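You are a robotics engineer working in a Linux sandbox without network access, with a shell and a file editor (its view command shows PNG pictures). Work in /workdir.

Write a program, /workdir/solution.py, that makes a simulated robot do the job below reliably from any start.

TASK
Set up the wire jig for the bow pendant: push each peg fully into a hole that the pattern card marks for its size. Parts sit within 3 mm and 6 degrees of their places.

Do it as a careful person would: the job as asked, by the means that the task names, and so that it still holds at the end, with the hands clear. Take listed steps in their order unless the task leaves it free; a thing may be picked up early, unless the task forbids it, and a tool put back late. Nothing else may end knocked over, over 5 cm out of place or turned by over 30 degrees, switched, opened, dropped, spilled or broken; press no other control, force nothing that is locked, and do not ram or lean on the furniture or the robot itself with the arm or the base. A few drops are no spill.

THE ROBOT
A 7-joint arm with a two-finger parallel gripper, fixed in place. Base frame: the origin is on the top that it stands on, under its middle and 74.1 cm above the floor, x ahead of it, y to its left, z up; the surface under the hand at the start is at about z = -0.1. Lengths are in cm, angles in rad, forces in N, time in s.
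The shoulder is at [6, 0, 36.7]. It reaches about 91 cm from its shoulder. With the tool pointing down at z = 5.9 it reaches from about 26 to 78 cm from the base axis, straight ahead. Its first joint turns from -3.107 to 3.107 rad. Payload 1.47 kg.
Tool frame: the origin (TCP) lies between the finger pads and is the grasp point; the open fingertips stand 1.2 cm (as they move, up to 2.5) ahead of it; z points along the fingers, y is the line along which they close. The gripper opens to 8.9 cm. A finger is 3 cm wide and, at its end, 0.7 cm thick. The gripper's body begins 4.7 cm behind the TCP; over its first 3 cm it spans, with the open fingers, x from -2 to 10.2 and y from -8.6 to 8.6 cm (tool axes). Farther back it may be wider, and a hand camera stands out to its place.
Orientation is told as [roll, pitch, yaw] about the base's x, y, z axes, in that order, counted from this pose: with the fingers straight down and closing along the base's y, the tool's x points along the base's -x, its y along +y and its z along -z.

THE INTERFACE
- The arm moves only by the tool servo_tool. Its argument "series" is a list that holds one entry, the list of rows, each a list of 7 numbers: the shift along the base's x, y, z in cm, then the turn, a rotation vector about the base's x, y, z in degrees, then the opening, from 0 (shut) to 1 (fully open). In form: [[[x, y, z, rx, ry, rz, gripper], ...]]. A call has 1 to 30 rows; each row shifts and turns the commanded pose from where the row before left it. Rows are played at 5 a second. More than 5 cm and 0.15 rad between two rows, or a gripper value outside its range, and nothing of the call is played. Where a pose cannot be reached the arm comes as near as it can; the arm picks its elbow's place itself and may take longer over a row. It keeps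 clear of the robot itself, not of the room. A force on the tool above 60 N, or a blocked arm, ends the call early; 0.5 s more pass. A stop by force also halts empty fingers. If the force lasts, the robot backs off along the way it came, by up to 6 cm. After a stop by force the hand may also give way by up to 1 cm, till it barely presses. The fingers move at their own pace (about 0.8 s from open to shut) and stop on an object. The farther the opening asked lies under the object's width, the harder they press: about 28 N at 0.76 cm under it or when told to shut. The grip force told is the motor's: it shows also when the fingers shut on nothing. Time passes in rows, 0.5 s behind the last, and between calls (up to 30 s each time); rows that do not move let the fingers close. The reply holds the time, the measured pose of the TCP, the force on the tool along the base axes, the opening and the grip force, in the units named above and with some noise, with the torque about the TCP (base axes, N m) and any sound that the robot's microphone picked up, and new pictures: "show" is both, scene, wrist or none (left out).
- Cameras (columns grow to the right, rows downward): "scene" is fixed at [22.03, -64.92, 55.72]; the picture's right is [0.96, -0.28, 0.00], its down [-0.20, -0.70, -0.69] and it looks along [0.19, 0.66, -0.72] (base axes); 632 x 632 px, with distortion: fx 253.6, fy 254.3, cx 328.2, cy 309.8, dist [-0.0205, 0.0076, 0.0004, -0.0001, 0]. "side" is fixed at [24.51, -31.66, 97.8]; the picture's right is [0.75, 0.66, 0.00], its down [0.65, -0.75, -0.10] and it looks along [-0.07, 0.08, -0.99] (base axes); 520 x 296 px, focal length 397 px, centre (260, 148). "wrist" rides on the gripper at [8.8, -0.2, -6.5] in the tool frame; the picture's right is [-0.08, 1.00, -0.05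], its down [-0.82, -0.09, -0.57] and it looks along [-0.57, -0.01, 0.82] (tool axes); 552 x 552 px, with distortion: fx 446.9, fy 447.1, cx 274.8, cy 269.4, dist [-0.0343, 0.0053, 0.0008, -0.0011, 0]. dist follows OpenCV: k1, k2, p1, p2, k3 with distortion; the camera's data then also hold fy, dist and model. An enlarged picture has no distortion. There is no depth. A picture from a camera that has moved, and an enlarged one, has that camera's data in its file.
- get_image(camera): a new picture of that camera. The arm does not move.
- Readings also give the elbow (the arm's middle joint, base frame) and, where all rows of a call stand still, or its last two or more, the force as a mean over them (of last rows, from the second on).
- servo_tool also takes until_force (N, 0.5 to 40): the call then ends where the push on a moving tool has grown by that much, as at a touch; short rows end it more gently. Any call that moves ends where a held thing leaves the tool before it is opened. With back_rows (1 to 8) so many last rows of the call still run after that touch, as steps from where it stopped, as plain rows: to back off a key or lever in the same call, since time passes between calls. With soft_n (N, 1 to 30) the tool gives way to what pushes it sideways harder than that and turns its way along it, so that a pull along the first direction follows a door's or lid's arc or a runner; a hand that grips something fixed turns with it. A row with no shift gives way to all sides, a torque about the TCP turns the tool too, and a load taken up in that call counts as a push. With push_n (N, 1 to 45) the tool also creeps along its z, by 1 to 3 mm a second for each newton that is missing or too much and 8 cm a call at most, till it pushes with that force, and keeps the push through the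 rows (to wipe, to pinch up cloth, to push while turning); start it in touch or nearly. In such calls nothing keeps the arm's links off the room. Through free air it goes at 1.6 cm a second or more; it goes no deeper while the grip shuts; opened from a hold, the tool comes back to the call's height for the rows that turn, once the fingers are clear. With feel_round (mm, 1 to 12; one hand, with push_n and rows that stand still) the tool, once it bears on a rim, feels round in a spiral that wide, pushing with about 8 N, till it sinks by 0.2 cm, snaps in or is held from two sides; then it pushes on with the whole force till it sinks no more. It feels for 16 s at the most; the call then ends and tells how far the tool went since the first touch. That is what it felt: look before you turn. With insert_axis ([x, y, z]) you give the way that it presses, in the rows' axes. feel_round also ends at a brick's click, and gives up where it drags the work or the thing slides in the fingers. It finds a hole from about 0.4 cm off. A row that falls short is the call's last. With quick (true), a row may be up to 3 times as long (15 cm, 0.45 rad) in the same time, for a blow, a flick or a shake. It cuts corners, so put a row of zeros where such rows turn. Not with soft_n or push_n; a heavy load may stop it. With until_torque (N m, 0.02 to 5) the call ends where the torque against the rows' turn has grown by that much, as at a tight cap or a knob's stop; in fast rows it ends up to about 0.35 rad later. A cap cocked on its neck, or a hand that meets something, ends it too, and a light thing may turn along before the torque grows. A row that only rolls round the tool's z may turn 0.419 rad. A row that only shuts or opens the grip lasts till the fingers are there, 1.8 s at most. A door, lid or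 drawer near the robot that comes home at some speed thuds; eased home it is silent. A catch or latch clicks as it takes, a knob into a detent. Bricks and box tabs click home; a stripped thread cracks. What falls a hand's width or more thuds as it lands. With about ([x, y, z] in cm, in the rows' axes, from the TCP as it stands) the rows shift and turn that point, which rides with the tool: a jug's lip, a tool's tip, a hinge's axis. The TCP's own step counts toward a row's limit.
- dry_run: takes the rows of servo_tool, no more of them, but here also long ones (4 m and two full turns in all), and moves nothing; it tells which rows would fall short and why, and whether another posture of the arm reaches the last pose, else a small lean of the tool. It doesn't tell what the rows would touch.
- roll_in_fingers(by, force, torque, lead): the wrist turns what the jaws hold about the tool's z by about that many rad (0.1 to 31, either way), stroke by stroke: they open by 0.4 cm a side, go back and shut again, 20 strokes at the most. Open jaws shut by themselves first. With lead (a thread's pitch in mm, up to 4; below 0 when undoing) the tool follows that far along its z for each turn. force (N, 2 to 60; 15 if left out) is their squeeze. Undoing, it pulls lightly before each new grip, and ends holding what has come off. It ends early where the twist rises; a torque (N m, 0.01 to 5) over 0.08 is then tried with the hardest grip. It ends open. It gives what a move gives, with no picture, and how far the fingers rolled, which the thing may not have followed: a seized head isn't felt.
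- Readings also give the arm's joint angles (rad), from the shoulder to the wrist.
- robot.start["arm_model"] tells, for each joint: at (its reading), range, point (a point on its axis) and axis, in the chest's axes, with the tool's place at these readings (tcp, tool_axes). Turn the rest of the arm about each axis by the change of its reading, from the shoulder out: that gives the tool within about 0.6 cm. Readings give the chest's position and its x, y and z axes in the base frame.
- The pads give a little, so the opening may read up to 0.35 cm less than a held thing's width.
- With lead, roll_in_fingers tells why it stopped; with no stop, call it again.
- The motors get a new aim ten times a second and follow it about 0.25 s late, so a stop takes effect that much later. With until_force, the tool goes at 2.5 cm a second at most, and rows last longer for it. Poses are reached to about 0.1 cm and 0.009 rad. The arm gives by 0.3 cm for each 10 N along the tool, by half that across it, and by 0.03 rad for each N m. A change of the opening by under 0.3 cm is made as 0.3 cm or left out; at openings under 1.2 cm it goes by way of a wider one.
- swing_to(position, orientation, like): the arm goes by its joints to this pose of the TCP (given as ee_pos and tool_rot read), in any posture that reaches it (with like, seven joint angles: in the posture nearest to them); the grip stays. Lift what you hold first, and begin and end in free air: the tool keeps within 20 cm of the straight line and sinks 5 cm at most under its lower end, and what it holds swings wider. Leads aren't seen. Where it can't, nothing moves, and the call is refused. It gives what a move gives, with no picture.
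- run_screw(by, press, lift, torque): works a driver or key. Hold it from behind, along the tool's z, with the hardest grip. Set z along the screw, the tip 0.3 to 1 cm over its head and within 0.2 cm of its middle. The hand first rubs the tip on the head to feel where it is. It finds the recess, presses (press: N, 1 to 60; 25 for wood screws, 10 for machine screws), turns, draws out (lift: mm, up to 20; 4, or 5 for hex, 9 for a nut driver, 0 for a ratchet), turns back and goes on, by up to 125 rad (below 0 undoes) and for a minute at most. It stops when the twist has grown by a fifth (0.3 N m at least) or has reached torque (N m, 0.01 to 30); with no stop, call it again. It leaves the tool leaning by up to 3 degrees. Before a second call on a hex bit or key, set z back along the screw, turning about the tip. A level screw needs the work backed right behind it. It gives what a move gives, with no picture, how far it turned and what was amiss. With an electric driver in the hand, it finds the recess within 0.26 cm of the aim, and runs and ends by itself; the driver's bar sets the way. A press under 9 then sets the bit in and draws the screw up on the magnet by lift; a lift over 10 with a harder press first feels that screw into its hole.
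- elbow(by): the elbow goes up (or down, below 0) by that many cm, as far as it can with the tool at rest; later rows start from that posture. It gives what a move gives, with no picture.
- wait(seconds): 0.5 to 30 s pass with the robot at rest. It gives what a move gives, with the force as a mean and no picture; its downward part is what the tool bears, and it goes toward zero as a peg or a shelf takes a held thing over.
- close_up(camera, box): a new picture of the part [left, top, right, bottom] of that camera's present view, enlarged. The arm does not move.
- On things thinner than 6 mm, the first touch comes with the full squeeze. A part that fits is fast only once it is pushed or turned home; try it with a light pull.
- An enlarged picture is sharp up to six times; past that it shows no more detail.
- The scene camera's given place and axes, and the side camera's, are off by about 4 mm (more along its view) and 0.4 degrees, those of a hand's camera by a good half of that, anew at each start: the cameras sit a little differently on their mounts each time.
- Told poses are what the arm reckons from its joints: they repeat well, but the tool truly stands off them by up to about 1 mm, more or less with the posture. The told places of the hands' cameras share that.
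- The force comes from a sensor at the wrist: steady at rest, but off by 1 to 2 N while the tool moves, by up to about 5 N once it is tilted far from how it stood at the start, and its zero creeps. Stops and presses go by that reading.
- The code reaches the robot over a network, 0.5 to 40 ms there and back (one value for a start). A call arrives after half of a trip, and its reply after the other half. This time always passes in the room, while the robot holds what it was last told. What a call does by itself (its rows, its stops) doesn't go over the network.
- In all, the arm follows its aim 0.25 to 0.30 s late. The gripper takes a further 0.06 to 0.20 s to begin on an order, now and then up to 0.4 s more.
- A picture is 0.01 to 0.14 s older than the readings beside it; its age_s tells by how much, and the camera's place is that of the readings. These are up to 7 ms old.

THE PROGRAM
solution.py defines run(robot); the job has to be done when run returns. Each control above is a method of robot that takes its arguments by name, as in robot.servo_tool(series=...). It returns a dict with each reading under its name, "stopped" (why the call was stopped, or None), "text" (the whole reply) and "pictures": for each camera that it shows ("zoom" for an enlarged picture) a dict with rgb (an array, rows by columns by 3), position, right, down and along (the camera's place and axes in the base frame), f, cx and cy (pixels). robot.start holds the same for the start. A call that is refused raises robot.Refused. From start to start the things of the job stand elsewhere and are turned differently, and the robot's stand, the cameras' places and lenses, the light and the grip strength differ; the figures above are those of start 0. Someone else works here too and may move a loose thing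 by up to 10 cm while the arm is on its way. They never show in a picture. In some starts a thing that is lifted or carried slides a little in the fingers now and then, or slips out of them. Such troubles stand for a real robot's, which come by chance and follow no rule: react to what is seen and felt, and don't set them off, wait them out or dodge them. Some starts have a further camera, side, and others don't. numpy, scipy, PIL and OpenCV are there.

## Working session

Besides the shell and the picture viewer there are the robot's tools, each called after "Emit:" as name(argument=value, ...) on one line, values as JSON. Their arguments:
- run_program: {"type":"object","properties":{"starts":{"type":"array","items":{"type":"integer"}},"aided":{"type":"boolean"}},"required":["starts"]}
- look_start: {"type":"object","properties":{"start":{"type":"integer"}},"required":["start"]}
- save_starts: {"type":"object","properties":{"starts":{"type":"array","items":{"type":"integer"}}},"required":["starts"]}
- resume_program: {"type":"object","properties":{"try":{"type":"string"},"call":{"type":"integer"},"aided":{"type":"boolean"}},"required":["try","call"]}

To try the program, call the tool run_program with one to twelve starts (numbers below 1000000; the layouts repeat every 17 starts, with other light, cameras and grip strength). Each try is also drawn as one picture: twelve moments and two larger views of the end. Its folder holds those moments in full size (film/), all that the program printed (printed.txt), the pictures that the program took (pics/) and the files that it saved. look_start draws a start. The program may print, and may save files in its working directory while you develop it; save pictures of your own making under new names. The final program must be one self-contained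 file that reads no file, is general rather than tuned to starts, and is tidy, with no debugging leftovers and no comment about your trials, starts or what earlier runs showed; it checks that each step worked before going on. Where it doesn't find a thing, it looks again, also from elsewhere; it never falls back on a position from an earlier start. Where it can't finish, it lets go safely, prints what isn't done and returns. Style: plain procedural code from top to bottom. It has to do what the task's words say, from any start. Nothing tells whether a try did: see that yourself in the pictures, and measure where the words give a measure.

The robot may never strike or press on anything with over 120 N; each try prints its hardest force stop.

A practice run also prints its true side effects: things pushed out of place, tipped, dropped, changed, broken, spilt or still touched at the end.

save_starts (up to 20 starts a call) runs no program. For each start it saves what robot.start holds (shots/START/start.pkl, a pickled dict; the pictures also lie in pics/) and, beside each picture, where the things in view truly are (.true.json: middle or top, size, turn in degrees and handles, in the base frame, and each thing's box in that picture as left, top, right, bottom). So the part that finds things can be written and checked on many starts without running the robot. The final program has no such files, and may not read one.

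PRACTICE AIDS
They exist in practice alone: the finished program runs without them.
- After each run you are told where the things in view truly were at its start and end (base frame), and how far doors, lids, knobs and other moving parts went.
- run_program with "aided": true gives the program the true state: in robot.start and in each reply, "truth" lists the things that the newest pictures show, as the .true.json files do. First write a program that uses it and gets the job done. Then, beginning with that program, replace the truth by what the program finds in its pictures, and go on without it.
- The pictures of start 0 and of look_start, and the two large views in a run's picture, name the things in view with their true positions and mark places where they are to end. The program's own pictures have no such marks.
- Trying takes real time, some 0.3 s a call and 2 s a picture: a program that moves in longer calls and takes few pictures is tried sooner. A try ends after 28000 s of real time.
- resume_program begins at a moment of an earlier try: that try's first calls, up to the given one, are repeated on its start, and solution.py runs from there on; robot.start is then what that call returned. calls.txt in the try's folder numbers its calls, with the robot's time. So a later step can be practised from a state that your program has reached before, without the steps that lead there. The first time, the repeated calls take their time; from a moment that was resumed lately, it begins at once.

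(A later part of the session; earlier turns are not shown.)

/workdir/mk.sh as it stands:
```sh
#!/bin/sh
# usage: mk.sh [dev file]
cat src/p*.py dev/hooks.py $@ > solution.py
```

```bash
cd /workdir && cat src/p8_act.py dev/hooks.py
```

```text
# ---------------------------------------------------------------- handling pegs

def note_release():
    """The peg has left the fingers: remember where to look for it."""
    spot = arm.position + arm.axes @ arm.held.middle
    world.last_spot, arm.held = np.r_[spot[:2], floor_under(spot[None]) + 1], None


def still_held():
    if arm.held is not None and arm.width < arm.opening + 0.35:
        trace("LOST", arm.width, arm.position)  # DEV
        note_release()
    return arm.held is not None


def hover_over(plan):
    return travel(plan.position + HOVER * UP, plan.axes, plan.joints)


def rise_to(height):
    for _ in range(3):
        if arm.position[2] < height - 0.2:
            move_by((height - arm.position[2]) * UP, step=1.0)


def lower_to(position, axes):
    """Come down onto a pose exactly; false if something is in the way."""
    return move_to(position, axes, step=0.5, until_force=4) and settle(position, axes)


def let_go():
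    if still_held():
        note_release()
        set_opening(arm.width + LET_GO)


def pick_up(peg, grip):
    """Check from above that the peg is still there, take hold of it and lift it."""
    DEV.tag = "pick"  # DEV
    trace("PICK", peg.size, peg.middle, peg.axis, "cost", grip.cost, "seat", in_hand(peg, grip.position, grip.axes).middle, peg.axis @ grip.axes, grip.joints)  # DEV
    world.failed_grips.append((peg.middle, grip.axes))
    world.misfits.clear()
    set_opening(grip.opening)
    if not hover_over(grip):
        trace("NO WAY")  # DEV
        return False
    shot, held = take_shot(), in_hand(peg, grip.position, grip.axes)
    glimpse = fit_peg(peg, [shot], (0.1, 0.04))
    seen = fit_peg(peg, peg.shots + [shot] * 3, (0.05, 0.025))
    trace("  glimpse", glimpse.match, glimpse.views, glimpse.middle - peg.middle, true_near(peg))  # DEV
    if glimpse.views > 0.3 and (glimpse.match < 0.35 or norm(glimpse.middle - seen.middle) > 0.45):
        trace("GONE")  # DEV
        return False
    if norm(seen.axis - peg.axis) > 0.2:
        trace("TURNED")  # DEV
        return False
    axes = turn_onto(peg.axis, seen.axis) @ grip.axes
    position = seen.middle - axes @ held.middle
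    position[2] = grip.position[2]
    if lower_to(position + 2.2 * UP, axes):
        move_to(position, axes, step=0.25, until_force=3)
    trace("  down", arm.position - position, true_near(seen))  # DEV
    if norm(position - arm.position) < 0.3:
        set_opening(grip.width - 0.8)
        if abs(arm.width - grip.width) < 0.3:
            arm.held = in_hand(seen, arm.position, arm.axes)
            arm.held.middle[1] = held.middle[1]
            world.loose = [other for other in world.loose if other is not peg]
        else:
            trace("WIDTH", arm.width, grip.width, arm.force)  # DEV
            set_opening(grip.opening)
    rise_to(grip.position[2] + HOVER)
    if still_held():
        world.failed_grips.pop()
    return still_held()


def nudge(peg):
    """Push a peg that can't be gripped to where there is more room; tell whether it was tried."""
    plan = plan_nudge(peg)
    set_opening(SHUT)
    trace("NUDGE", peg.middle, plan)  # DEV
    if plan is None or not hover_over(plan):
        return False
    if lower_to(plan.position + UP, plan.axes):
        move_to(plan.position, plan.axes, step=0.2, until_force=3)
        move_by(plan.stroke, step=0.3, until_force=4)
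    rise_to(plan.position[2] + HOVER)
    look_closely(peg.middle + 0.4 * plan.stroke)
    return True


def push_down(force):
    """Lower the upright held peg until it meets that force; how far its tip is in the plate."""
    def depth():
        return world.plate.middle[2] - tip_of(in_room(held, arm.position, arm.axes))[2]

    held = arm.held
    left = min(pin_free(held.middle, held.axis), PIN_LENGTH * world.scale) - depth()
    if left > 0.12:
        move_by(-(left + 0.3 + 0.03 * force) * UP, step=0.07, until_force=force)
        trace("  push", force, depth(), arm.force)  # DEV
    return depth() if still_held() else 0.0


def touch_plate(spot):
    """Set the held peg's tip lightly on a spot of the plate; how deep it gets there."""
    axes = turn_onto(arm.axes @ arm.held.axis, UP) @ arm.axes
    above = spot - axes @ tip_of(arm.held) + 0.4 * UP
    rise_to(above[2])
    lower_to(above, axes)
    return push_down(3.5) if still_held() else 0.0


def sink_into(spot):
    """Try for a hole at this spot; its chamfer draws the pin to the middle under a light push."""
    depth = touch_plate(spot)
    for _ in range(2):
        if 0.06 < depth < 0.3:
            depth = push_down(6)
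    return depth > MOUTH_DEPTH


def feel_tip(hole):
    """Touch the plate beside a hole; with a picture, that tells exactly where the pin's tip is."""
    shifts = world.plate.pitch / 2 * heading(circle(8))
    balls = np.vstack([finger_balls(arm.width), hand_balls(arm.width)])
    room = tool_gap(balls, arm.position + shifts, arm.axes, all_peg_solids() + card_solids())
    touch_plate(world.plate.holes[hole] + shifts[np.argmax(room)])
    if not still_held():
        return False
    DEV.tag = "touch"  # DEV
    shot = take_shot()
    see_held(shot)
    tip = tip_of(in_room(arm.held, shot.tool, shot.tool_axes))
    sight = unit(tip - eye_of(shot)[0])
    way = sight * sight[2] + 0.1 * UP
    arm.held.middle += way * (world.plate.middle[2] - tip[2]) / way[2] @ shot.tool_axes
    trace("  ON PLATE", world.plate.middle[2] - tip[2], true_near(in_room(arm.held, shot.tool, shot.tool_axes)))  # DEV
    follow_plate([shot])
    return abs(world.plate.middle[2] - tip[2]) < 0.7


def can_go_in():
    return still_held() and pin_free(arm.held.middle, arm.held.axis) > 0.42


def carry_to_hole():
    """Bring the held peg over an open hole and check both there; return the plan, or None."""
    holes, plate_is_checked = free_holes(arm.held.size), False
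    for _ in range(4):
        plan = plan_insertion(holes) if holes and can_go_in() else None
        if plan is None:
            trace("  no insertion", can_go_in())  # DEV
            return None
        if not hover_over(plan) and still_held():
            trace("  NO WAY TO HOLE")  # DEV
            world.failed_holes.append(plan.hole)
        elif still_held():
            DEV.tag = "hole"  # DEV
            shot, tip = take_shot(), tip_of(arm.held)
            see_held(shot)
            trace("  over", HOLE_NAMES[plan.hole], true_near(in_room(arm.held, shot.tool, shot.tool_axes)), arm.joints)  # DEV
            if follow_plate([shot]) or plate_is_checked:
                if norm(tip_of(arm.held) - tip) < 0.35:
                    return plan
            elif look_at_plate():
                plate_is_checked = True
            else:
                return None
    return None


def insert():
    """Set the held peg's pin into a hole marked for it, and leave it there."""
    plan = carry_to_hole()
    if plan is None:
        return False
    closing = plan.axes[:, 1] * [1, 1, 0]
    is_in = sink_into(world.plate.holes[plan.hole])
    for offsets in HOLE_SEARCHES:
        if not is_in and can_go_in() and feel_tip(plan.hole):
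            is_in = any(can_go_in() and sink_into(world.plate.holes[plan.hole] + offset)
                        for offset in offsets @ np.array([np.cross(closing, UP), closing]))
    if is_in:
        let_go()
        world.placed.add(plan.hole)
    else:
        trace("INSERT FAILED")  # DEV
        world.failed_holes.append(plan.hole)
    rise_to(plan.position[2] + HOVER)
    return is_in


def set_down(grip):
    """Put the held peg on a bare spot, or else back where it was."""
    for attempt in range(4):
        plan = still_held() and (plan_set_down() if attempt < 3 else grip)
        if plan and hover_over(plan):
            break
    if not still_held():
        return
    start = arm.position
    if move_by((1.0 - HOVER) * UP, step=0.5, until_force=3):
        for _ in range(15):
            if not move_by(-2.4 * UP, step=0.08, until_force=2.5):
                break
    let_go()
    rise_to(start[2])


def bear_down(home):
    """Push harder and harder on what is under the tool; true if it ends firmly at that height."""
    rest(2)
    unloaded = arm.force
    if move_by(-1.7 * UP, step=0.08, until_force=2.5) or arm.position[2] > home + 0.72:
        return False
    start, asked, push, yielded_at = arm.position, np.zeros(3), np.zeros(3), 12
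    way = PUSH_LEAN * unit((arm.pivots[0] - start) * [1, 1, 0]) - UP
    for _ in range(26):
        before, shift = arm.position[2], 0.2 * way + 0.03 * push * [1, 1, 0]
        asked += shift
        if play([np.r_[shift / 2, 0, 0, 0]] * 2 + [np.zeros(6)] * 2)["stopped"]:
            return False
        height, push = arm.position[2] - home, arm.force - unloaded
        trace("  press", height, push, arm.position - start)  # DEV
        if arm.position[2] < before - 0.04:
            yielded_at = max(yielded_at, push[2])
        is_home = -0.45 < height < 0.1 and push[2] > yielded_at + 8
        if is_home or push[2] > 52 or height < -0.45 or norm((arm.position - start)[:2]) > 0.55:
            break
    trace("  PRESSED", is_home, height, yielded_at, push[2], arm.position - start)  # DEV
    move_by(arm.position - start - asked, step=0.6)
    return is_home


def press_home(hole):
    """Push on a peg's top with the fingertips, and feel that its head is down on the plate."""
    set_opening(SHUT)
    under_tips = make_peg(SMALL, (PAD_END + HEAD_LENGTH * world.scale / 2) * UP, -UP)
    positions, axes = poses_for(under_tips, UP, [seated(hole).middle])
    joints, costs = reachable(positions, axes, arm.width, obstacles())
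    best = np.argmin(costs + 0.3 * norm(joints - arm.joints))
    plan = Record(position=positions[best], axes=axes[best], joints=joints[best])
    if np.isinf(costs[best]) or not hover_over(plan):
        trace("NO PRESS POSE")  # DEV
        return False
    for _ in range(2):
        is_home = lower_to(plan.position + 1.2 * UP, plan.axes) and bear_down(plan.position[2])
        rise_to(plan.position[2] + HOVER)
        if is_home:
            world.pressed.add(hole)
            return True
    trace("PRESS FAILED")  # DEV
    world.placed.remove(hole)
    world.misfits.add(hole)
    return False


# ---------------------------------------------------------------- the job

def is_on_plate(peg):
    return distance_to(plate_solid(), np.r_[peg.middle[:2], world.table + 0.5]) < 0


def failures_at(spot):
    return sum(norm(middle - spot) < 1.5 for middle, _ in world.failed_grips)


def needed_pegs():
    """The pegs that are still to be moved; fallen ones first, while there is room."""
    return sorted((peg for peg in world.loose if free_holes(peg.size) or is_on_plate(peg)),
                  key=lambda peg: (failures_at(peg.middle), not is_on_plate(peg),
                                   peg.axis[2] > 0.99, norm(peg.middle - arm.position)))


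def next_grip():
    """The next peg with a grip on it, or without one if it has to be looked at first."""
    for peg in needed_pegs():
        grip = plan_grip(peg) if peg.is_sure else None
        if grip is not None or not peg.is_sure:
            return peg, grip
        trace("NO GRIP", peg.size, peg.middle, peg.axis)  # DEV
    return None, None


def move_pegs():
    """Bring over peg after peg, until none is left or something isn't as expected."""
    for _ in range(3 * len(world.pattern)):
        if not all([press_home(hole) for hole in world.placed - world.pressed]):
            return
        count, misses = len(world.loose), len(world.failed_holes)
        peg, grip = next_grip()
        if peg is None:
            if any(nudge(peg) for peg in needed_pegs()):
                continue
            return
        world.last_spot = peg.middle
        if grip is not None and pick_up(peg, grip):
            if insert():
                continue
            set_down(grip)
        elif grip is not None and failures_at(peg.middle) > 1:
            return
        look_closely(world.last_spot)
        if len(world.loose) < count or len(world.failed_holes) > misses:
            return


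def set_up_jig():
    """Do the job; return what kept it from being done, or None."""
    if not locate_plate():
        return "the jig plate wasn't found, so no peg is set"
    if not read_card():
        return "the pattern card couldn't be read, so no peg is set"
    if not measure_jig():
        return "the jig plate couldn't be measured, so no peg is set"
    for rounds_left in range(12, -1, -1):
        if not survey():
            return "the jig plate was lost from view"
        if len(world.pressed) == len(world.pattern):
            return None
        if rounds_left:
            move_pegs()
    return "not every peg could be found and set"


def run(robot):
    set_up_arm(robot)
    vars(world).update(
        plate=None, card=None, pattern={}, table=0.0, scale=1.0, shots=[], blocks=[], loose=[],
        clutter=[box([0, 0, 0], [200, 200, 5.5])], placed=set(), pressed=set(), misfits=set(),
        failed_grips=[], failed_holes=[], dice=np.random.default_rng(0))
    try:
        trouble = set_up_jig()
    except robot.Refused as refusal:
        trouble = f"the robot refused a move ({refusal})"
    if world.plate is not None:
        look_at(world.plate.middle, 40)
    trace("END", trouble, time.time() - DEV.t0, time.process_time())  # DEV
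    if trouble is None:
        print(f"All {len(world.pattern)} pegs are pushed home in their marked holes.")
        return
    print(f"Not done: {trouble}.")
    for hole in sorted(set(world.pattern) - world.pressed):
        print(f"{HOLE_NAMES[hole]} has no {SIZE_NAMES[world.pattern[hole]]} peg pushed home.")

import pickle, time, copy, os, sys
DEV = Record(calls=-1, n=0, tag='', t0=time.time(), truth={}, log=None)
np.set_printoptions(precision=2, suppress=True, linewidth=170)
def trace(*a):
    if DEV.log is None: DEV.log = open('log.txt', 'w')
    print(f'[{DEV.n}]', *[round(float(x), 2) if isinstance(x, (float, np.floating)) else x for x in a], file=DEV.log, flush=True)
def keep(picture):
    os.makedirs('k', exist_ok=True)
    a = {k: v for k, v in vars(arm).items() if k != 'robot'}
    w = {k: v for k, v in vars(world).items() if k not in ('shots','bare')}
    w['loose'] = [Record(**{k: v for k, v in vars(p).items() if k != 'shots'}) for p in w.get('loose', [])]
    p = dict(picture); p['rgb'] = cv2.imencode('.png', picture['rgb'])[1]
    pickle.dump(dict(picture=p, arm=a, world=w, tag=DEV.tag, call=DEV.calls, truth=DEV.truth), open(f'k/{DEV.n:03d}.pkl', 'wb'))
    DEV.n += 1
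_take_readings = take_readings
def take_readings(reply):
    DEV.calls += 1
    if reply.get('truth'): DEV.truth = reply['truth']
    if reply.get('sound'): trace('SOUND', reply['sound'])
    if reply.get('stopped') and 'grown' not in reply['stopped'] and 'touch' not in reply['stopped']: trace('STOP', reply['stopped'][:150])
    return _take_readings(reply)
def true_near(peg):
    T = [t for t in DEV.truth if t['name'].endswith(' peg')]
    if not T: return ''
    c = peg.middle - 0.45 * world.scale * peg.axis
    t = min(T, key=lambda t: norm(c - t['centre']))
    return f"err {c - t['centre']} tilt {math.degrees(math.acos(np.clip(peg.axis[2], -1, 1))):.0f}/{t['tilt']}"
_keep = keep
def keep(picture):
    _keep(picture)
    if DEV.n > 300: trace('END guard', time.time() - DEV.t0); raise SystemError('picture guard')
```

View /workdir/runs/021_start16/film.png

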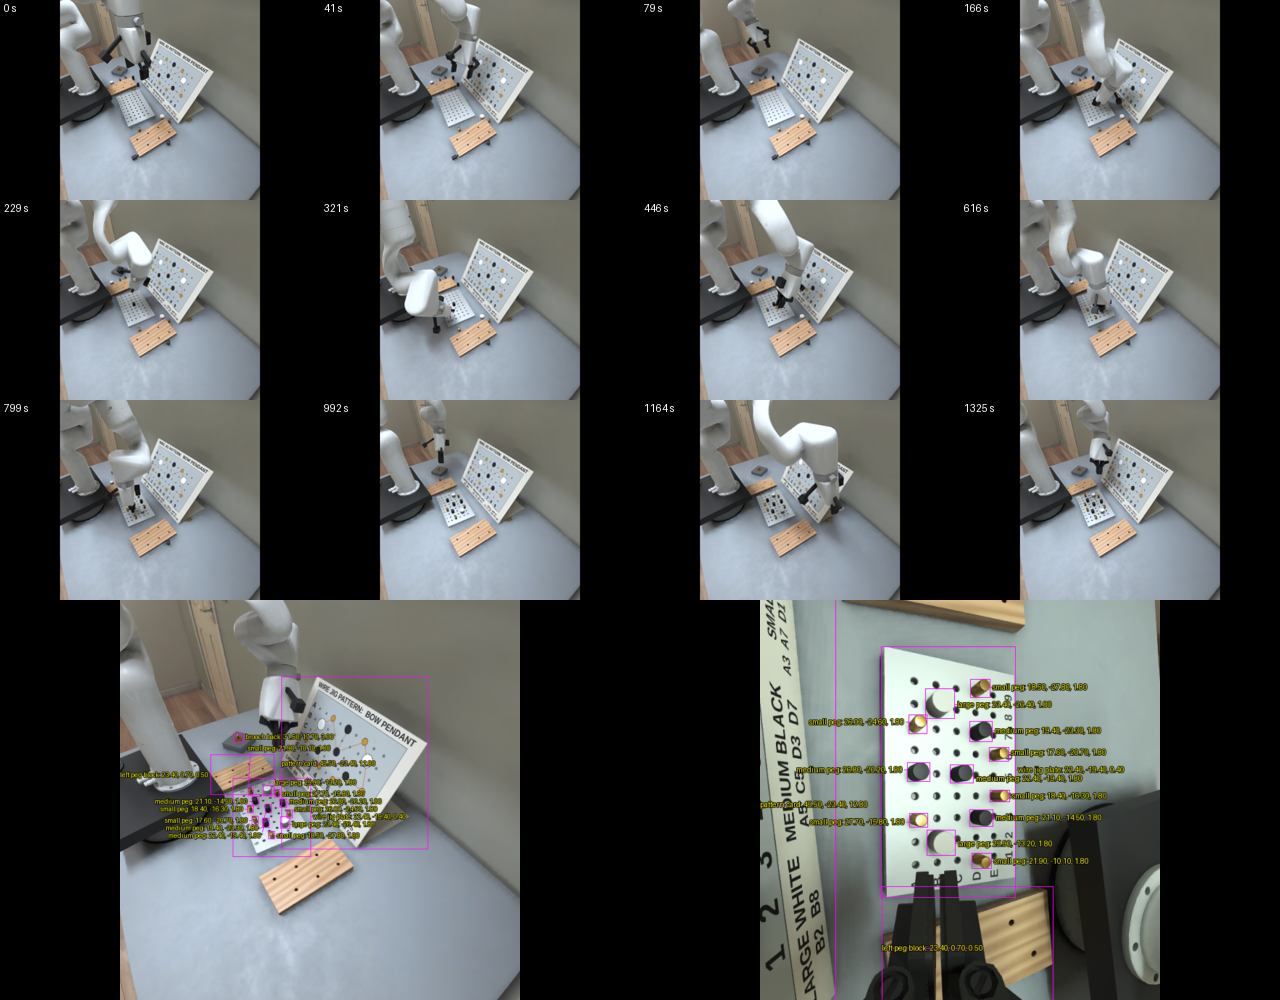

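```bash
cd /workdir && cat dev/off.py; cat res.py; ls runs/021_start16/k | tail -3; tail -15 runs/021_start16/calls.txt
```

```text
import sys,glob,os,pickle,time,json
sys.path.insert(0,'/workdir')
from mont import mont
src=''.join(open(f).read() for f in sorted(glob.glob('/workdir/src/p*.py')))
open('/tmp/all.py','w').write(src)
exec(compile(src,'/tmp/all.py','exec'),globals())
np.set_printoptions(precision=2, suppress=True, linewidth=170)
DEV=Record(v=False,tag='')
def trace(*a):
    if DEV.v: print(*a)
def keep(p): pass
def load(f,state=True):
    d=pickle.load(open(f,'rb')); p=d['picture']; p['rgb']=cv2.imdecode(p['rgb'],1)
    cal=(getattr(arm,'lens_shift',np.zeros(3)),getattr(arm,'lens_turn',np.eye(3)))
    vars(arm).update(d['arm'])
    arm.limits=np.array([[-2.894,2.894],[-.6,1.9],[-2.894,2.894],[.62,3.109],[-2.894,2.894],[-1.498,2.947],[-2.894,2.894]])
    if state: vars(world).update(d['world'])
    else: arm.lens_shift,arm.lens_turn=cal
    DEV.truth=d.get('truth',[]); s=make_shot(p); s.rgb=p['rgb']; s.tag=d['tag']; s.file=f; return s
def blank():
    world.card = world.plate = None; world.blocks=[]; world.clutter=[]; world.loose=[]; world.placed={}; world.table=-0.4; world.scale=0.97
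    arm.lens_shift,arm.lens_turn=np.zeros(3),np.eye(3)
def bgr(s): return s.rgb[:,:,::-1].copy()
def dots(im,px,col,r=1,k=1):
    for p in px.reshape(-1,2):
        if np.abs(p).max()<5000: cv2.circle(im,(int(round((p[0]+.5)*k-.5)),int(round((p[1]+.5)*k-.5))),r,col,-1)
def scene(d):
    blank(); T=pickle.load(open(d+'/truth.pkl','rb')); tp=[t for t in T if 'plate' in t['name']][0]; tc=[t for t in T if 'card' in t['name']][0]
    fs=sorted(glob.glob(d+'/k/*.pkl'))
    if not os.path.exists(d+'/cal.pkl'):
        S=[load(f,False) for f in fs]; C=[s for s in S if s.tag=='cal']; world.plate=find_plate(C[0])
        calibrate([s for s in S if s.tag!='card'],np.mean([tp['foot_top_z'][1],tp['foot_top_z'][0]+1.6*tp['size'][0]/23.1,tp['centre'][2]+0.8*tp['size'][0]/23.1]))
        y=math.radians(tc['yaw']); world.card=grid_record([*(np.array(tc['centre'])+yawed(y)@[0,-1.7,0.92]),y,3.4],CARD_SLOPE)
        pickle.dump((vars(world),arm.lens_shift,arm.lens_turn),open(d+'/cal.pkl','wb'))
    w,arm.lens_shift,arm.lens_turn=pickle.load(open(d+'/cal.pkl','rb')); vars(world).update(w)
    return [load(f,False) for f in fs],T
def crop(s,peg,R=40,k=3,draw=True,at=None):
    c=project(s,peg.middle if at is None else at); M=np.array([[k,0,k*(R-c[0])],[0,k,k*(R-c[1])]])
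    im=cv2.warpAffine(bgr(s),M,(2*R*k,2*R*k),flags=cv2.INTER_CUBIC); im=(255*(im/255.)**0.7).astype(np.uint8)
    if draw:
        for path in peg_outlines(peg,peg.middle[None],peg.axis[None],eye_of(s)[0]):
            for p in project(s,path[0])*k+M[:,2]: cv2.circle(im,(int(round(p[0])),int(round(p[1]))),1,(0,0,255),-1)
    return im
def label(im,t): cv2.putText(im,t,(3,14),0,0.45,(0,255,0),1); return im
def true_near(peg):
    T = [t for t in DEV.truth if t['name'].endswith(' peg')]
    if not T: return ''
    c = peg.middle - 0.45 * world.scale * peg.axis
    t = min(T, key=lambda t: norm(c - t['centre']))
    return f"err {c - t['centre']} tilt {math.degrees(math.acos(np.clip(peg.axis[2], -1, 1))):.0f}/{t['tilt']}"
def trace(*a):
    if DEV.v: print(*[round(float(x), 2) if isinstance(x, (float, np.floating)) else x for x in a])
"""usage: res.py rundir picture_index body.py  -> solution.py for resume_program"""
import sys,pickle,base64,glob,os,zlib
d,n,body=sys.argv[1],int(sys.argv[2]),sys.argv[3]
calls=sorted(int(os.path.basename(f).split('_')[0]) for f in glob.glob(d+'/pics/*_wrist.png'))[1:]
x=pickle.load(open(f'{d}/k/{n:03d}.pkl','rb'))
blob=base64.b64encode(zlib.compress(pickle.dumps((x['arm'],x['world'])))).decode()
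open('/tmp/res_tail.py','w').write(f'''
import base64,zlib
def run(robot):
    a,w=pickle.loads(zlib.decompress(base64.b64decode("{blob}")))
    vars(arm).update(a); vars(world).update(w); world.shots=[]; arm.robot=robot
    for p in world.loose: p.shots=[]
    take_readings(robot.start)
    body()
'''+open(body).read())
ref=sum(int(l[1:l.index(']')])<=n for l in open(d+'/log.txt') if 'REFUSED' in l)
os.system('./mk.sh /tmp/res_tail.py'); print('call',x.get('call'),x['tag'])
027.pkl
028.pkl
029.pkl
725 1299.1 s servo_tool
726 1299.8 s servo_tool
727 1300.6 s servo_tool
728 1305.9 s servo_tool
729 1307.2 s servo_tool
730 1309.0 s servo_tool
731 1310.6 s servo_tool
732 1314.5 s swing_to
733 1316.5 s servo_tool
734 1317.2 s servo_tool
735 1318.9 s swing_to
736 1319.7 s servo_tool
737 1321.6 s swing_to
738 1322.3 s servo_tool
739 1324.8 s servo_tool
```

```bash
cd /workdir && cat src/p3_grid.py src/p4_jig.py
```

```text
# ---------------------------------------------------------------- the plate and the card

def flat_points(middle, axes, half, step):
    """A raster of points on the plane through middle that the first two axes span."""
    x, y = np.meshgrid(*(np.arange(-h, h + step / 2, step) for h in half))
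    return middle + x[..., None] * axes[:, 0] + y[..., None] * axes[:, 1]


def peaks(values, reach, least):
    """Rows and columns of the local maxima of at least that height, highest first."""
    tops = cv2.dilate(values, np.ones((2 * reach + 1, 2 * reach + 1), np.uint8))
    rows, columns = np.nonzero((values == tops) & (values > least))
    order = np.argsort(-values[rows, columns])
    return rows[order], columns[order]


def dark_spots(shot, middle, axes, half, pitch):
    """Small dark spots on a plane, in pitches along its axes."""
    points = flat_points(middle, axes, half, pitch / 16)
    pixels = project(shot, points)
    grey = blur(sample(shot.grey * shot.clear, pixels), 1.1)
    ring = np.min([np.roll(grey, np.round(5 * way[:2]).astype(int), (0, 1))
                   for way in heading(circle(12))], 0)
    depth = blur(np.maximum(ring - grey, 0), 1.2) * in_view(shot, pixels)
    return ((points[peaks(depth, 5, 0.04)] - middle) @ axes)[:400, :2] / pitch


def warp(homography, points):
    return cv2.perspectiveTransform(points[..., :2].reshape(-1, 1, 2).astype(float),
                                    homography).reshape(points.shape[:-1] + (2,))


def grow_lattice(spots, seed):
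    """The square lattice through one spot: its homography, its spots and their cells."""
    offsets = spots - spots[seed]
    near = offsets[np.abs(norm(offsets) - 1) < 0.25]
    pairs = [(a, b) for a in near for b in near if np.linalg.det(unit(np.array([a, b]))) > 0.96]
    if len(near) < 3 or not pairs:
        return None
    homography = np.vstack([np.column_stack([*pairs[0], spots[seed]]), [0, 0, 1]])
    for reach in (1.5, 2.5, 4.5, 9.5, 9.5):
        places = warp(np.linalg.inv(homography), spots)
        cells = np.round(places)
        members = (norm(places - cells) < 0.13) & (np.abs(cells).max(1) < reach)
        if members.sum() < min(4 * reach, 18):
            return None
        homography = cv2.findHomography(cells[members], spots[members])[0]
        if homography is None or np.linalg.cond(homography) > 1e7:
            return None
    return homography, members, cells[members]


def best_window(shot, to_pixels, cells):
    """Which 9 by 5 cells of a lattice are the grid: dots inside, labels along two sides."""
    def patches(places, half):
        pixels = to_pixels(places[..., None, :] + lattice(*[np.linspace(-half, half, 7)] * 2))
        grey = sample(shot.grey, pixels)
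        return grey - grey.mean(-1, keepdims=True), in_view(shot, pixels).all(-1)

    dot = np.median(patches(cells, 0.24)[0], axis=0)
    rim = np.array([(x, -3) for x in range(-4, 5)] + [(-5, y) for y in range(-2, 3)])
    layout = np.vstack([GRID[:, :2], rim, -rim])
    counts = [len(GRID), len(rim), len(rim)]
    worth = np.repeat([[1, -1, 0], [-1, -1, 0.5], [-1, 0.5, -0.5]], counts, axis=0)
    ranked = []
    for quarter, x, y in lattice(range(4), range(-5, 6), range(-5, 6)):
        spin = yawed(quarter * math.pi / 2)[:2, :2]
        if (np.abs((cells - (x, y)) @ spin) < (4.5, 2.5)).all(1).sum() < max(16, 0.6 * len(cells)):
            continue
        grey, seen = patches(layout @ spin.T + (x, y), 0.24)
        ink = patches(np.clip(layout, (-4.87, -2.9), (4.87, 2.9)) @ spin.T + (x, y), 0.17)[0]
        is_blank = np.ptp(ink, axis=1) < 0.25 * np.ptp(dot)
        is_blank[:len(GRID)] &= np.ptp(grey[:len(GRID)], axis=1) < 0.25 * np.ptp(dot)
        kind = np.where(is_blank, 1, np.where(unit(grey) @ unit(dot) > 0.72, 0, 2))
        ranked.append((worth[np.arange(len(kind)), kind] @ seen, GRID[:, :2] @ spin.T + (x, y)))
    ranked.sort(key=lambda entry: -entry[0])
    if not ranked or ranked[0][0] < 16 or (ranked[1:] and ranked[0][0] - ranked[1][0] < 4):
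        return None
    return ranked[0][1]


def find_grid(shot, middle, axes, half, pitch):
    """Pixels of the 9 by 5 dots of a labelled grid that lies near the given plane, or None."""
    def to_pixels(cells):
        return project(shot, middle + pitch * warp(homography, cells) @ axes[:, :2].T)

    spots = dark_spots(shot, middle, axes, half, pitch)
    used = np.zeros(len(spots), bool)
    for seed in range(len(spots)):
        grown = None if used[seed] else grow_lattice(spots, seed)
        if grown is not None:
            homography, members, cells = grown
            used |= members
            window = best_window(shot, to_pixels, cells)
            if window is not None:
                return to_pixels(window)
    return None


def grid_record(numbers, slope=0.0):
    x, y, z, yaw, pitch = numbers
    grid = Record(middle=np.array([x, y, z]), yaw=yaw, pitch=pitch, slope=slope,
                  axes=yawed(yaw, slope))
    grid.holes = grid.middle + pitch * GRID @ grid.axes.T
    return grid


def fit_grid(guess, sightings, free):
    """Fit the free ones of x, y, z, yaw and pitch to rows of (shot, which dots, pixels)."""
    numbers = np.array([*guess.middle, guess.yaw, guess.pitch])

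    def misses(values):
        numbers[free] = values
        holes = grid_record(numbers, guess.slope).holes
        return np.concatenate([(project(shot, holes[which]) - pixels).ravel()
                               for shot, which, pixels in sightings])

    numbers[free] = least_squares(misses, numbers[free], loss="soft_l1", f_scale=0.5).x
    return grid_record(numbers, guess.slope)


def sight_dots(shot, grid):
    """The exact middles of those dots that show about where the grid has them."""
    offsets = flat_points(np.zeros(3), grid.axes, (0.3, 0.3), 0.025).reshape(-1, 3)
    inner, ring = offsets[norm(offsets) < 0.24], offsets[np.abs(norm(offsets) - 0.28) < 0.02]
    places = grid.holes.copy()
    for _ in range(4):
        ring_pixels = project(shot, places[:, None] + grid.pitch * ring)
        around = sample(shot.grey, ring_pixels)
        grey = sample(shot.grey, project(shot, places[:, None] + grid.pitch * inner))
        dark = np.median(around, axis=1)[:, None] - grey
        full = np.clip(0.5 * np.percentile(dark, 80, axis=1), 0.08, 0.4)[:, None]
        weight = np.clip(1.5 * dark / full - 0.5, 0, 1)
        places += grid.pitch * (weight @ inner) / (weight.sum(1)[:, None] + 1)
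    good = (in_view(shot, ring_pixels).all(1) & (around.std(1) < 0.07)
            & (np.abs(weight.mean(1) - 0.45) < 0.3) & (norm(places - grid.holes) < 0.25 * grid.pitch))
    return shot, good, project(shot, places[good])


def find_plate(shot):
    """The plate anywhere in the picture, or None. Its height and pitch are kept once known."""
    known = world.plate
    height, pitch = (1.2, 0.97 * PITCH) if known is None else (known.middle[2], known.pitch)
    eye, axes = eye_of(shot)
    reach = (eye[2] - height) / max(-axes[2, 2], 0.6)
    middle = np.r_[(eye + reach * axes[:, 2])[:2], height]
    pixels = find_grid(shot, middle, np.eye(3), (reach, reach), pitch)
    if pixels is None:
        return None
    free = [0, 1, 2, 3] if known is None else [0, 1, 3]
    plate = min((fit_grid(grid_record([*middle, yaw, pitch]), [(shot, slice(None), pixels)], [0, 1, 3])
                 for yaw in circle(3)), key=lambda p: norm(project(shot, p.holes) - pixels).sum())
    plate = fit_grid(plate, [(shot, slice(None), pixels)], free)
    sighting = sight_dots(shot, plate)
    if sighting[1].sum() < 12 or abs(plate.middle[2] - height) > 5:
        return None
    return fit_grid(plate, [sighting], free)


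def calibrate(shots, felt_height=None):
    """From views of the plate from all sides: its exact place and size, and the camera's mount."""
    plates = [(shot, find_plate(shot)) for shot in shots]
    sightings = [sight_dots(shot, plate) for shot, plate in plates if plate is not None]
    if len(sightings) < 4:
        return False

    def misses(values):
        arm.lens_shift, arm.lens_turn = values[5:8], turn(values[8:])
        world.plate = grid_record(values[:5])
        off_height = 0 if felt_height is None else (values[2] - felt_height) / 0.003
        return np.concatenate([(project(shot, world.plate.holes[which]) - pixels).ravel()
                               for shot, which, pixels in sightings]
                              + [values[5:8] / 0.3, values[8:] / 0.005, [off_height]])

    guess = np.r_[world.plate.middle, world.plate.yaw, world.plate.pitch, np.zeros(6)]
    left = np.abs(misses(least_squares(misses, guess, loss="soft_l1", x_scale="jac").x))
    trace("calibrated", len(sightings), round(np.percentile(left, 90), 2), arm.lens_shift, np.degrees(turn_between(np.eye(3), arm.lens_turn)), world.plate.middle, round(world.plate.pitch / PITCH, 3))  # DEV
    if np.percentile(left, 90) > 1.3:
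        misses(guess)
        return False
    world.scale = world.plate.pitch / PITCH
    world.table = world.plate.middle[2] - PLATE_SIZE[2] * world.scale
    return True


def find_card(shot, guess):
    pixels = find_grid(shot, guess.middle, guess.axes, (40, 24), CARD_PITCH)
    if pixels is None:
        return None
    card = fit_grid(guess, [(shot, slice(None), pixels)], [0, 1, 2, 3])
    return card if np.median(norm(project(shot, card.holes) - pixels)) < 3 else None


def read_pattern(shot, card):
    """The size marked for each hole: gold is small, black is medium and white is large."""
    def colour_at(radius):
        ring = radius * card.pitch * heading(circle(24)) @ card.axes.T
        return np.median(sample(shot.colour, project(shot, card.holes[:, None] + ring)), axis=1)

    if not in_view(shot, project(shot, card.holes)).all():
        return {}
    paper = colour_at(0.62)
    mark = colour_at(0.2) - paper
    outline = np.min([colour_at(r).mean(1) for r in (0.46, 0.48, 0.5, 0.52)], 0) - paper.mean(1)
    pattern = {}
    for hole, (red, green, blue) in enumerate(mark):
        if red - blue > 0.35:
            pattern[hole] = SMALL
        elif green < -0.4:
            pattern[hole] = MEDIUM
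        elif green - outline[hole] > 0.1:
            pattern[hole] = LARGE
    return pattern



# ---------------------------------------------------------------- getting to know the jig

def bench_axes():
    """The level directions along the row of things, and from the robot toward the card."""
    across = world.plate.axes[:, 1]
    back = across * np.sign(across @ (world.plate.middle - arm.pivots[0]))
    return np.cross(back, UP), back


def locate_plate():
    for shot in look_around():
        world.plate = find_plate(shot)
        if world.plate is not None:
            world.table = world.plate.middle[2] - PLATE_SIZE[2]
            return True
    return False


def read_card():
    """Look at the card until two views agree on the pattern."""
    side, back = bench_axes()
    guess = grid_record([*(world.plate.middle + 22 * back + 12 * UP),
                         math.atan2(side[1], side[0]), CARD_PITCH], CARD_SLOPE)
    patterns = []
    for distance, slant, shift in ((42, 0.25, 0), (42, -0.25, 0), (48, 0, 0), (46, 0.5, 8),
                                   (46, -0.5, -8), (36, 0, 0), (54, 0.2, 0), (54, -0.2, 0)):
        shot = look_at(guess.middle - UP + shift * side, distance, back - 0.9 * UP + slant * side)
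        card = shot and find_card(shot, guess)
        if card is not None:
            guess, pattern = card, read_pattern(shot, card)
            if pattern and pattern in patterns:
                world.card, world.pattern = card, pattern
                return True
            patterns.append(pattern)
    return False


def feel_plate_height():
    """Touch the plate's top with the fingertips, as the camera tells depth less well."""
    set_opening(1.6)
    axes = np.array([yawed(yaw) @ TOOL_DOWN for yaw in circle(12)])
    for offset in ((0, 0, 0), (-6, 0, 0), (6, 0, 0)):
        spot = world.plate.middle + world.plate.axes @ offset
        above = spot + (PAD_END + 7) * UP
        joints, fits = inverse(np.tile(above, (len(axes), 1)), axes)
        fits &= body_gap(inverse(np.tile(above - 7 * UP, (len(axes), 1)), axes, joints)[0],
                         arm.width, stand_solids() + card_solids()) > 1.5
        best = np.argmin(norm(joints - arm.joints) + 100 * ~fits)
        if not (fits[best] and travel(above, axes[best], joints[best])):
            continue
        touched = move_by(-5.5 * UP, until_force=6) and not move_by(-3 * UP, step=0.1, until_force=3)
        height = arm.position[2] - PAD_END
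        trace("felt", touched, height, spot[2], arm.force)  # DEV
        move_to(above, axes[best])
        if touched and abs(height - spot[2]) < 1.2:
            return height
    return None


def measure_jig():
    """Find the plate's exact place, height and size, and with them the camera's mount."""
    side, back = bench_axes()
    shots, measured = [], False
    for angle, distance in zip(circle(8)[[0, 2, 4, 6, 1, 3, 5, 7]], itertools.cycle((20, 27))):
        along = 0.55 * (math.cos(angle) * back + math.sin(angle) * side) - UP
        shots += filter(None, [look_at(world.plate.middle, distance, along)])
        measured = len(shots) >= 4 and calibrate(shots)
        if measured:
            break
    height = feel_plate_height() if measured else None
    return height is not None and calibrate(shots, height)
```

```bash
cd /workdir && cat src/p5_see.py
```

```text
# ---------------------------------------------------------------- matching outlines

def segments(shot, path):
    """Middles, doubled directions and lengths that a path's pieces have in a picture."""
    pixels = project(shot, path)
    dx, dy = np.moveaxis(np.diff(pixels, axis=-2), -1, 0)
    return ((pixels[..., 1:, :] + pixels[..., :-1, :]) / 2,
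            unit(np.stack([dx * dx - dy * dy, 2 * dx * dy], -1)), np.hypot(dx, dy))


def edge_match(shot, path, roughly=False):
    """For each piece of a path: 1 on an edge along it, 0 on nothing, -1 on an edge across it."""
    middles, directions, _ = segments(shot, path)
    return (sample(shot.wide_edges if roughly else shot.edges, middles) * directions).sum(-1)


def shows(shot, points, solids):
    return in_view(shot, project(shot, points)) & ~hidden(points, eye_of(shot)[0], solids)


def screens():
    """The big things that can hide a peg."""
    return stand_solids()[:1] + card_solids()[:1] + [plate_solid()] + world.blocks + world.clutter


def rim_of(half):
    """A path round the top of a box, from the box's middle."""
    ends = np.array([[-1, -1, 1], [1, -1, 1], [1, 1, 1], [-1, 1, 1], [-1, -1, 1]]) * half
    return np.vstack([np.linspace(a, b, 16, endpoint=False) for a, b in zip(ends, ends[1:])]
                     + [ends[-1]])


def fit_box(solid, shots):
    """The box set onto its outline, how well that matches and in how many views it shows."""
    rim = solid.centre + rim_of(solid.half) @ solid.axes.T
    seen = [shows(shot, rim[1:], screens()[:2]) for shot in shots]
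    moves = 0.25 * NUDGES
    for _ in range(6):
        centres, axes = solid.centre + moves[:, :3], turn(moves[:, 3:4] * UP / 7) @ solid.axes
        halves = solid.half * (1 + moves[:, 4:] / solid.half[0])
        paths = centres[:, None] + (rim_of(1) * halves[:, None]) @ np.swapaxes(axes, 1, 2)
        totals = sum(edge_match(shot, paths) @ part for shot, part in zip(shots, seen) if part.any())
        best = np.argmax(totals)
        solid, moves = box(centres[best], halves[best], axes[best]), 0.65 * moves
    return solid, np.max(totals) / (np.sum(seen) + 1), np.sum(seen) / len(rim)


def edge_map(shots, points):
    """The pictures' mean edge field on a level raster that is turned as the plate is."""
    field, views = np.zeros(points.shape[:2] + (2,)), np.full(points.shape[:2], 1.0)
    ways = 0.01 * heading(world.plate.yaw + circle(8)[:4, None, None]) * [[-1], [1]]
    for shot in shots:
        seen = shows(shot, points, screens()[:2])
        if seen.any():
            matches = edge_match(shot, points[seen][:, None] + ways)[..., 0]
            field[seen] += (matches[:2] - matches[2:]).T / 2
            views += seen
    return blur(field / views[..., None], 0.8)


def find_boxes(shots, sizes, taken):
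    """Boxes of about one of these sizes on the table, other than the taken ones."""
    step = 0.25
    middle = np.r_[world.plate.middle[:2], world.table + np.mean(sizes, axis=0)[2]]
    points = flat_points(middle, world.plate.axes, (64, 34), step)
    field = edge_map(shots, points)
    shapes = list(itertools.product(np.array(sizes) / 2, circle(120)[:60]))
    scores, choices = np.zeros(field.shape[:2]), np.zeros(field.shape[:2], int)
    for index, (half, yaw) in enumerate(shapes):
        rim, reach = rim_of(half) @ yawed(yaw).T, int(norm(half) / step) + 1
        columns, rows = (np.round((rim[1:] + rim[:-1]) / 2 / step).astype(int) + reach).T[:2]
        kernel = np.zeros((2 * reach + 1, 2 * reach + 1))
        kernel[rows, columns] = np.repeat([1, -1, 1, -1], 16) / 64
        score = cv2.filter2D(np.float32(field @ heading(2 * yaw)[:2]), -1, kernel)
        choices[score > scores], scores = index, np.maximum(score, scores)
    found = []
    for row, column in list(zip(*peaks(scores, 6, 0.15)))[:60]:
        half, yaw = shapes[choices[row, column]]
        solid = box(points[row, column] - half[2] * UP, half, yawed(world.plate.yaw + yaw))
        inner = solid.centre + rim_of(half * [0.7, 0.7, 0]) @ solid.axes.T
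        if all(distance_to(other, inner).min() > 0 for other in taken + found):
            solid, match, views = fit_box(solid, shots)
            trace("box", solid.centre, solid.half * 2, round(scores[row, column], 2), round(match, 2), round(views, 1))  # DEV
            if match > 0.55 and views > 1.7:
                found.append(solid)
    return found


# ---------------------------------------------------------------- finding pegs

def make_peg(size, middle, axis):
    """A peg by the middle of its head and the direction from its pin to its head."""
    return Record(size=size, middle=middle, axis=axis, radius=HEAD_RADII[size] * world.scale)


def axes_about(axis):
    across = unit(np.cross(UP, axis) if abs(axis[2]) < 0.999 else np.cross(axis, [1.0, 0, 0]))
    return np.column_stack([np.cross(across, axis), across, axis])


def peg_solids(peg):
    """Head and pin."""
    head, pin, thin = np.array([HEAD_LENGTH / 2, PIN_LENGTH / 2, PIN_RADIUS]) * world.scale
    axes = axes_about(peg.axis)
    return [box(peg.middle, [peg.radius, peg.radius, head], axes, is_round=True),
            box(peg.middle - (head + pin) * peg.axis, [thin, thin, pin], axes, is_round=True)]


def cylinder_outlines(middles, axes, radius, half, eye, bevels=(0, BEVEL)):
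    """Paths over what shows of cylinders: the near end, a side, half the far end, a side."""
    toward = eye - middles
    along = (toward * axes).sum(-1, keepdims=True)
    out = toward - along * axes
    edge = np.arccos(np.minimum(radius / norm(out), 1))[:, None]
    angles = (edge * np.r_[np.ones(22), np.linspace(1, -1, 9), -np.ones(6)]
              + np.r_[circle(16), np.zeros(21)])[..., None]
    levels = np.r_[np.ones(16), np.linspace(1, -1, 7), -np.ones(7), np.linspace(-1, 1, 7)][:, None]
    levels, out = levels * np.sign(along)[:, None], unit(out)
    radii = np.reshape(radius, (-1, 1, 1)) - bevels[0] * (levels == -1) - bevels[1] * (levels == 1)
    spokes = np.cos(angles) * out[:, None] + np.sin(angles) * np.cross(axes, out)[:, None]
    return middles[:, None] + half * levels * axes[:, None] + radii * spokes


def peg_outlines(peg, middles, axes, eye):
    head, pin, thin = np.array([HEAD_LENGTH / 2, PIN_LENGTH / 2, PIN_RADIUS]) * world.scale
    return [cylinder_outlines(middles, axes, peg.radius, head, eye),
            cylinder_outlines(middles - (head + pin) * axes, axes, thin, pin, eye, (CHAMFER, 0))]


def outline_weights(peg, shot, solids):
    """The share that each piece has of a peg's outline in a picture; nought where it is hidden."""
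    eye, points, weights = eye_of(shot)[0], [], []
    paths = peg_outlines(peg, peg.middle[None], peg.axis[None], eye)
    for (path,), other_part in zip(paths, peg_solids(peg)[::-1]):
        points.append((path[1:] + path[:-1]) / 2)
        rays = points[-1] + np.linspace(-2, 2, 21)[:, None, None] * unit(eye - points[-1])
        is_free = (distance_to(other_part, rays) > 0.04).all(0)
        weights.append(segments(shot, path)[2] * OUTLINE_WEIGHTS * is_free)
    return np.hstack(weights) / np.sum(weights) * shows(shot, np.vstack(points), solids)


def views_of(peg, shots, solids):
    """The pictures in which a good part of the peg's outline shows, each with its weights."""
    views = [(shot, outline_weights(peg, shot, solids)) for shot in shots
             if in_view(shot, project(shot, peg.middle))]
    return [(shot, weights) for shot, weights in views if weights.sum() > 0.45]


def peg_match(peg, middles, axes, views, roughly=False):
    """How well outlines of poses near the peg's match, and in how many full views it shows."""
    total, count = np.zeros(len(middles)), 1e-6
    for shot, weights in views:
        paths = peg_outlines(peg, middles, axes, eye_of(shot)[0])
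        total += np.hstack([edge_match(shot, path, roughly) for path in paths]) @ weights
        count += weights.sum()
    return total / count, count


def has_its_colour(peg, shots):
    """Small pegs are gold, though their tops glare; medium ones are black, large ones white."""
    inside = peg.middle + 0.5 * peg.radius * NUDGES[::9, :3]
    colours = np.vstack([(sample(shot.colour, project(shot, inside)) - shot.usual)
                         [shows(shot, inside, screens())] for shot in shots] + [np.zeros(3)])
    yellow, bright = colours[:, 0] - colours[:, 2], np.median(colours[:, 1])
    if peg.size == SMALL:
        return np.quantile(yellow, 0.7) > 0.25
    return np.quantile(yellow, 0.4) < 0.3 and (bright < -0.2 if peg.size == MEDIUM else bright > -0.35)


def floor_under(points):
    """The height of the table, the plate or the block under each point."""
    heights = np.full(points.shape[:-1], world.table)
    for solid in [plate_solid()] + world.blocks + world.clutter:
        inside = (np.abs((points - solid.centre) @ solid.axes) < solid.half)[..., :2].all(-1)
        heights[inside] = solid.centre[2] + solid.half[2]
    return heights


def depths_of(radius, axes):
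    """How far the head and the pin reach down from the head's middle."""
    upright, level = axes[..., 2] * world.scale, norm(axes[..., :2])
    return (HEAD_LENGTH / 2 * np.abs(upright) + radius * level,
            (HEAD_LENGTH / 2 + PIN_LENGTH) * upright + PIN_RADIUS * level)


def oddness(radius, middles, axes):
    """What speaks against poses: floating, sinking where there is no hole, leaning, pin up."""
    floor, (head, pin) = floor_under(middles), depths_of(radius, axes)
    height, lowest = middles[:, 2] - floor, np.maximum(head, pin)
    off_floor = np.maximum(height - lowest, np.where(floor > world.table, head, lowest) - height)
    lean = np.minimum(np.abs(axes[:, 2]), norm(axes[:, :2]))
    return (0.4 * np.maximum(off_floor - 0.05, 0) + 0.2 * np.minimum(lean, 0.25)
            + 0.2 * (axes[:, 2] < -0.7) * (floor > world.table))


def fit_peg(peg, shots, steps=(0.2, 0.1, 0.06, 0.03)):
    """The resting peg set onto its outlines, with its match and the number of its views."""
    solids = screens()
    for step in steps:
        views = views_of(peg, shots, solids)
        for _ in range(4):
            middles = peg.middle + step * FEW_NUDGES[:, :3]
            axes = unit(peg.axis + step * FEW_NUDGES[:, 3:] @ axes_about(peg.axis)[:, :2].T)
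            matches, count = peg_match(peg, middles, axes, views, roughly=step > 0.09)
            matches -= oddness(peg.radius, middles, axes)
            best = np.argmax(matches)
            peg = make_peg(peg.size, middles[best], axes[best])
            if best == 0:
                break
    peg.match, peg.views, peg.shots = matches[best], count, [shot for shot, _ in views]
    if abs(peg.axis[2]) > 0.99 or abs(peg.axis[2]) < 0.12:
        peg.axis = unit(peg.axis * ([0, 0, 1] if abs(peg.axis[2]) > 0.5 else [1, 1, 0]))
    return peg


def busy_spots(shots, middle, half):
    """Spots on the floor where the pictures show edges of several directions close together."""
    spots = flat_points(middle, world.plate.axes, half, 0.25).reshape(-1, 3)
    spots[:, 2] = floor_under(spots)
    total, views = np.zeros(len(spots)), np.zeros(len(spots))
    for shot in shots:
        edges = shot.edges * (norm(shot.edges) > 0.4)[..., None]
        busy = blur(norm(edges), 9) - norm(blur(edges, 9))
        seen = shows(shot, spots + 1.2 * UP, screens())
        total[seen] += sample(busy, project(shot, spots[seen] + 1.2 * UP))
        views += seen
    return spots[(views >= 2) & (total > 0.07 * views)]


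def likely_pegs(shots, spots):
    """For each spot the resting peg whose head matches best there, best first."""
    poses = [(UP, PIN_LENGTH), (-UP, 0)] + [(way, 0) for way in heading(circle(16)[:8])]
    poses += [(unit(way + 0.8 * UP), 0) for way in heading(circle(10))]
    sizes = np.repeat(range(3), len(poses))
    axes, lifts = (np.array(column * 3) for column in zip(*poses))
    radii, half = np.array(HEAD_RADII)[sizes] * world.scale, HEAD_LENGTH * world.scale / 2
    rises = np.outer(lifts * world.scale + depths_of(radii, axes)[0], UP)
    tiles = np.unique(np.floor(spots / [3, 3, 0.1]), axis=0, return_inverse=True)[1].ravel()
    solids, ranked = screens(), []
    for tile in set(tiles):
        places = spots[tiles == tile]
        middle = places.mean(0)
        total, views = np.zeros((len(places), len(axes))), np.full(len(places), 0.4)
        for shot in shots:
            seen = shows(shot, places + 1.2 * UP, solids)
            if seen.any():
                outlines = cylinder_outlines(middle + rises, axes, radii, half, eye_of(shot)[0])
                pixels, directions, lengths = segments(shot, outlines)
                lengths *= OUTLINE_WEIGHTS
                directions *= (lengths / lengths.sum(1, keepdims=True))[..., None]
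                shifts = project(shot, places[seen] + 1.2 * UP) - project(shot, middle + 1.2 * UP)
                edges = sample(shot.wide_edges, np.float32(pixels) + np.float32(shifts)[:, None, None])
                total[seen] += np.einsum("sokc,okc->so", edges, np.float32(directions))
                views += seen
        ranked += zip(total.max(1) / views, places, total.argmax(1))
    ranked.sort(key=lambda entry: -entry[0])
    return [(match, make_peg(sizes[pose], place + rises[pose], axes[pose]))
            for match, place, pose in ranked if match > 0.23]


def best_pose(guess, shots):
    """Fit a guess and, if it's at all like a peg, the other ways that one could rest there."""
    peg = fit_peg(guess, shots)
    if peg.match < 0.28:
        return peg
    floor = np.r_[peg.middle[:2], floor_under(peg.middle[None])]
    fits = [peg]
    for size in range(3):
        other = make_peg(size, peg.middle, peg.axis)
        if has_its_colour(other, shots):
            head, pin = depths_of(other.radius, UP)
            poses = [(pin, UP), (head, UP if floor[2] > world.table else -UP)]
            if abs(peg.axis[2]) < 1:
                level = unit(peg.axis * [1, 1, 0])
                poses += [(other.radius, end * level) for end in (1, -1)]
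                poses += [(peg.middle[2] - floor[2], unit(end * level + slant * UP))
                          for end in (1, -1) for slant in (0.8, -0.5)]
            fits += [fit_peg(make_peg(size, floor + height * UP, axis), shots) for height, axis in poses]
    return max(fits, key=lambda fit: fit.match + 0.03 * min(fit.views, 3) + has_its_colour(fit, shots))


def find_pegs(shots, middle, half):
    """The pegs that show in at least two of the pictures within a patch of the table."""
    pegs, tried = [], []
    for rough, guess in likely_pegs(shots, busy_spots(shots, middle, half)):
        if (any(norm(guess.middle - other.middle) < 0.6 for other in tried)
                or any(norm(guess.middle - peg.middle) < peg.radius + 0.55 for peg in pegs)):
            continue
        tried.append(guess)
        peg = best_pose(guess, shots)
        peg.rough = rough  # DEV
        if hasattr(DEV, 'all'): DEV.all.append(peg)  # DEV
        others = screens() + [peg_solids(other)[0] for other in pegs]
        is_apart = all(distance_to(other, peg.middle) > 0.6 * peg.radius for other in others)
        if is_apart and peg.match > 0.53 and peg.views > 1.5 and has_its_colour(peg, shots):
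            pegs.append(peg)
    return pegs


def in_room(held, position, axes):
    return make_peg(held.size, position + axes @ held.middle, axes @ held.axis)


def in_hand(peg, position, axes):
    return make_peg(peg.size, (peg.middle - position) @ axes, peg.axis @ axes)


def tip_of(peg):
    return peg.middle - (HEAD_LENGTH / 2 + PIN_LENGTH) * world.scale * peg.axis


def see_held(shot):
    """Correct how the peg is thought to sit between the pads, in which it may have slid."""
    shot = Record(**{**vars(shot), "clear": np.ones_like(shot.clear)})
    before, closing = in_room(arm.held, shot.tool, shot.tool_axes), shot.tool_axes[:, 1]
    sight = unit(before.middle - eye_of(shot)[0])
    ways = np.array([unit(np.cross(closing, sight)), closing, sight])

    def best_move(near, spans, roughly=False):
        steps = lattice(*(np.linspace(-1, 1, count) for count in (17, 5, 3, 15)))
        moves = near + np.unique(steps * spans, axis=0)
        middles, axes = before.middle + moves[:, :3] @ ways, turn(moves[:, 3:] * closing) @ before.axis
        peg = make_peg(before.size, middles[len(moves) // 2], axes[len(moves) // 2])
        peg.radius *= 0.975  # its sides sink into the pads
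        matches = peg_match(peg, middles, axes, views_of(peg, [shot], []), roughly)[0]
        best = np.argmax(matches - 0.1 * norm(moves))
        return matches[best], moves[best]

    match, move = best_move([0, 0, 0.2, 0], [0.12, 0.08, 0.2, 0])
    move[2] = 0
    slid_match, slide = best_move(best_move(0, [1.0, 0.08, 0.5, 0.8], roughly=True)[1],
                                  [0.12, 0.04, 0.15, 0.12])
    trace("  held", match, move, slid_match, slide)  # DEV
    if slid_match > match + (0.05 if abs(slide[0]) > 0.15 else 0.14):
        match, move = slid_match, slide * [1, 1, 0.5, 1]
    if match > 0.35:
        peg = make_peg(before.size, before.middle + move[:3] @ ways, turn(move[3] * closing) @ before.axis)
        arm.held = in_hand(peg, shot.tool, shot.tool_axes)
```

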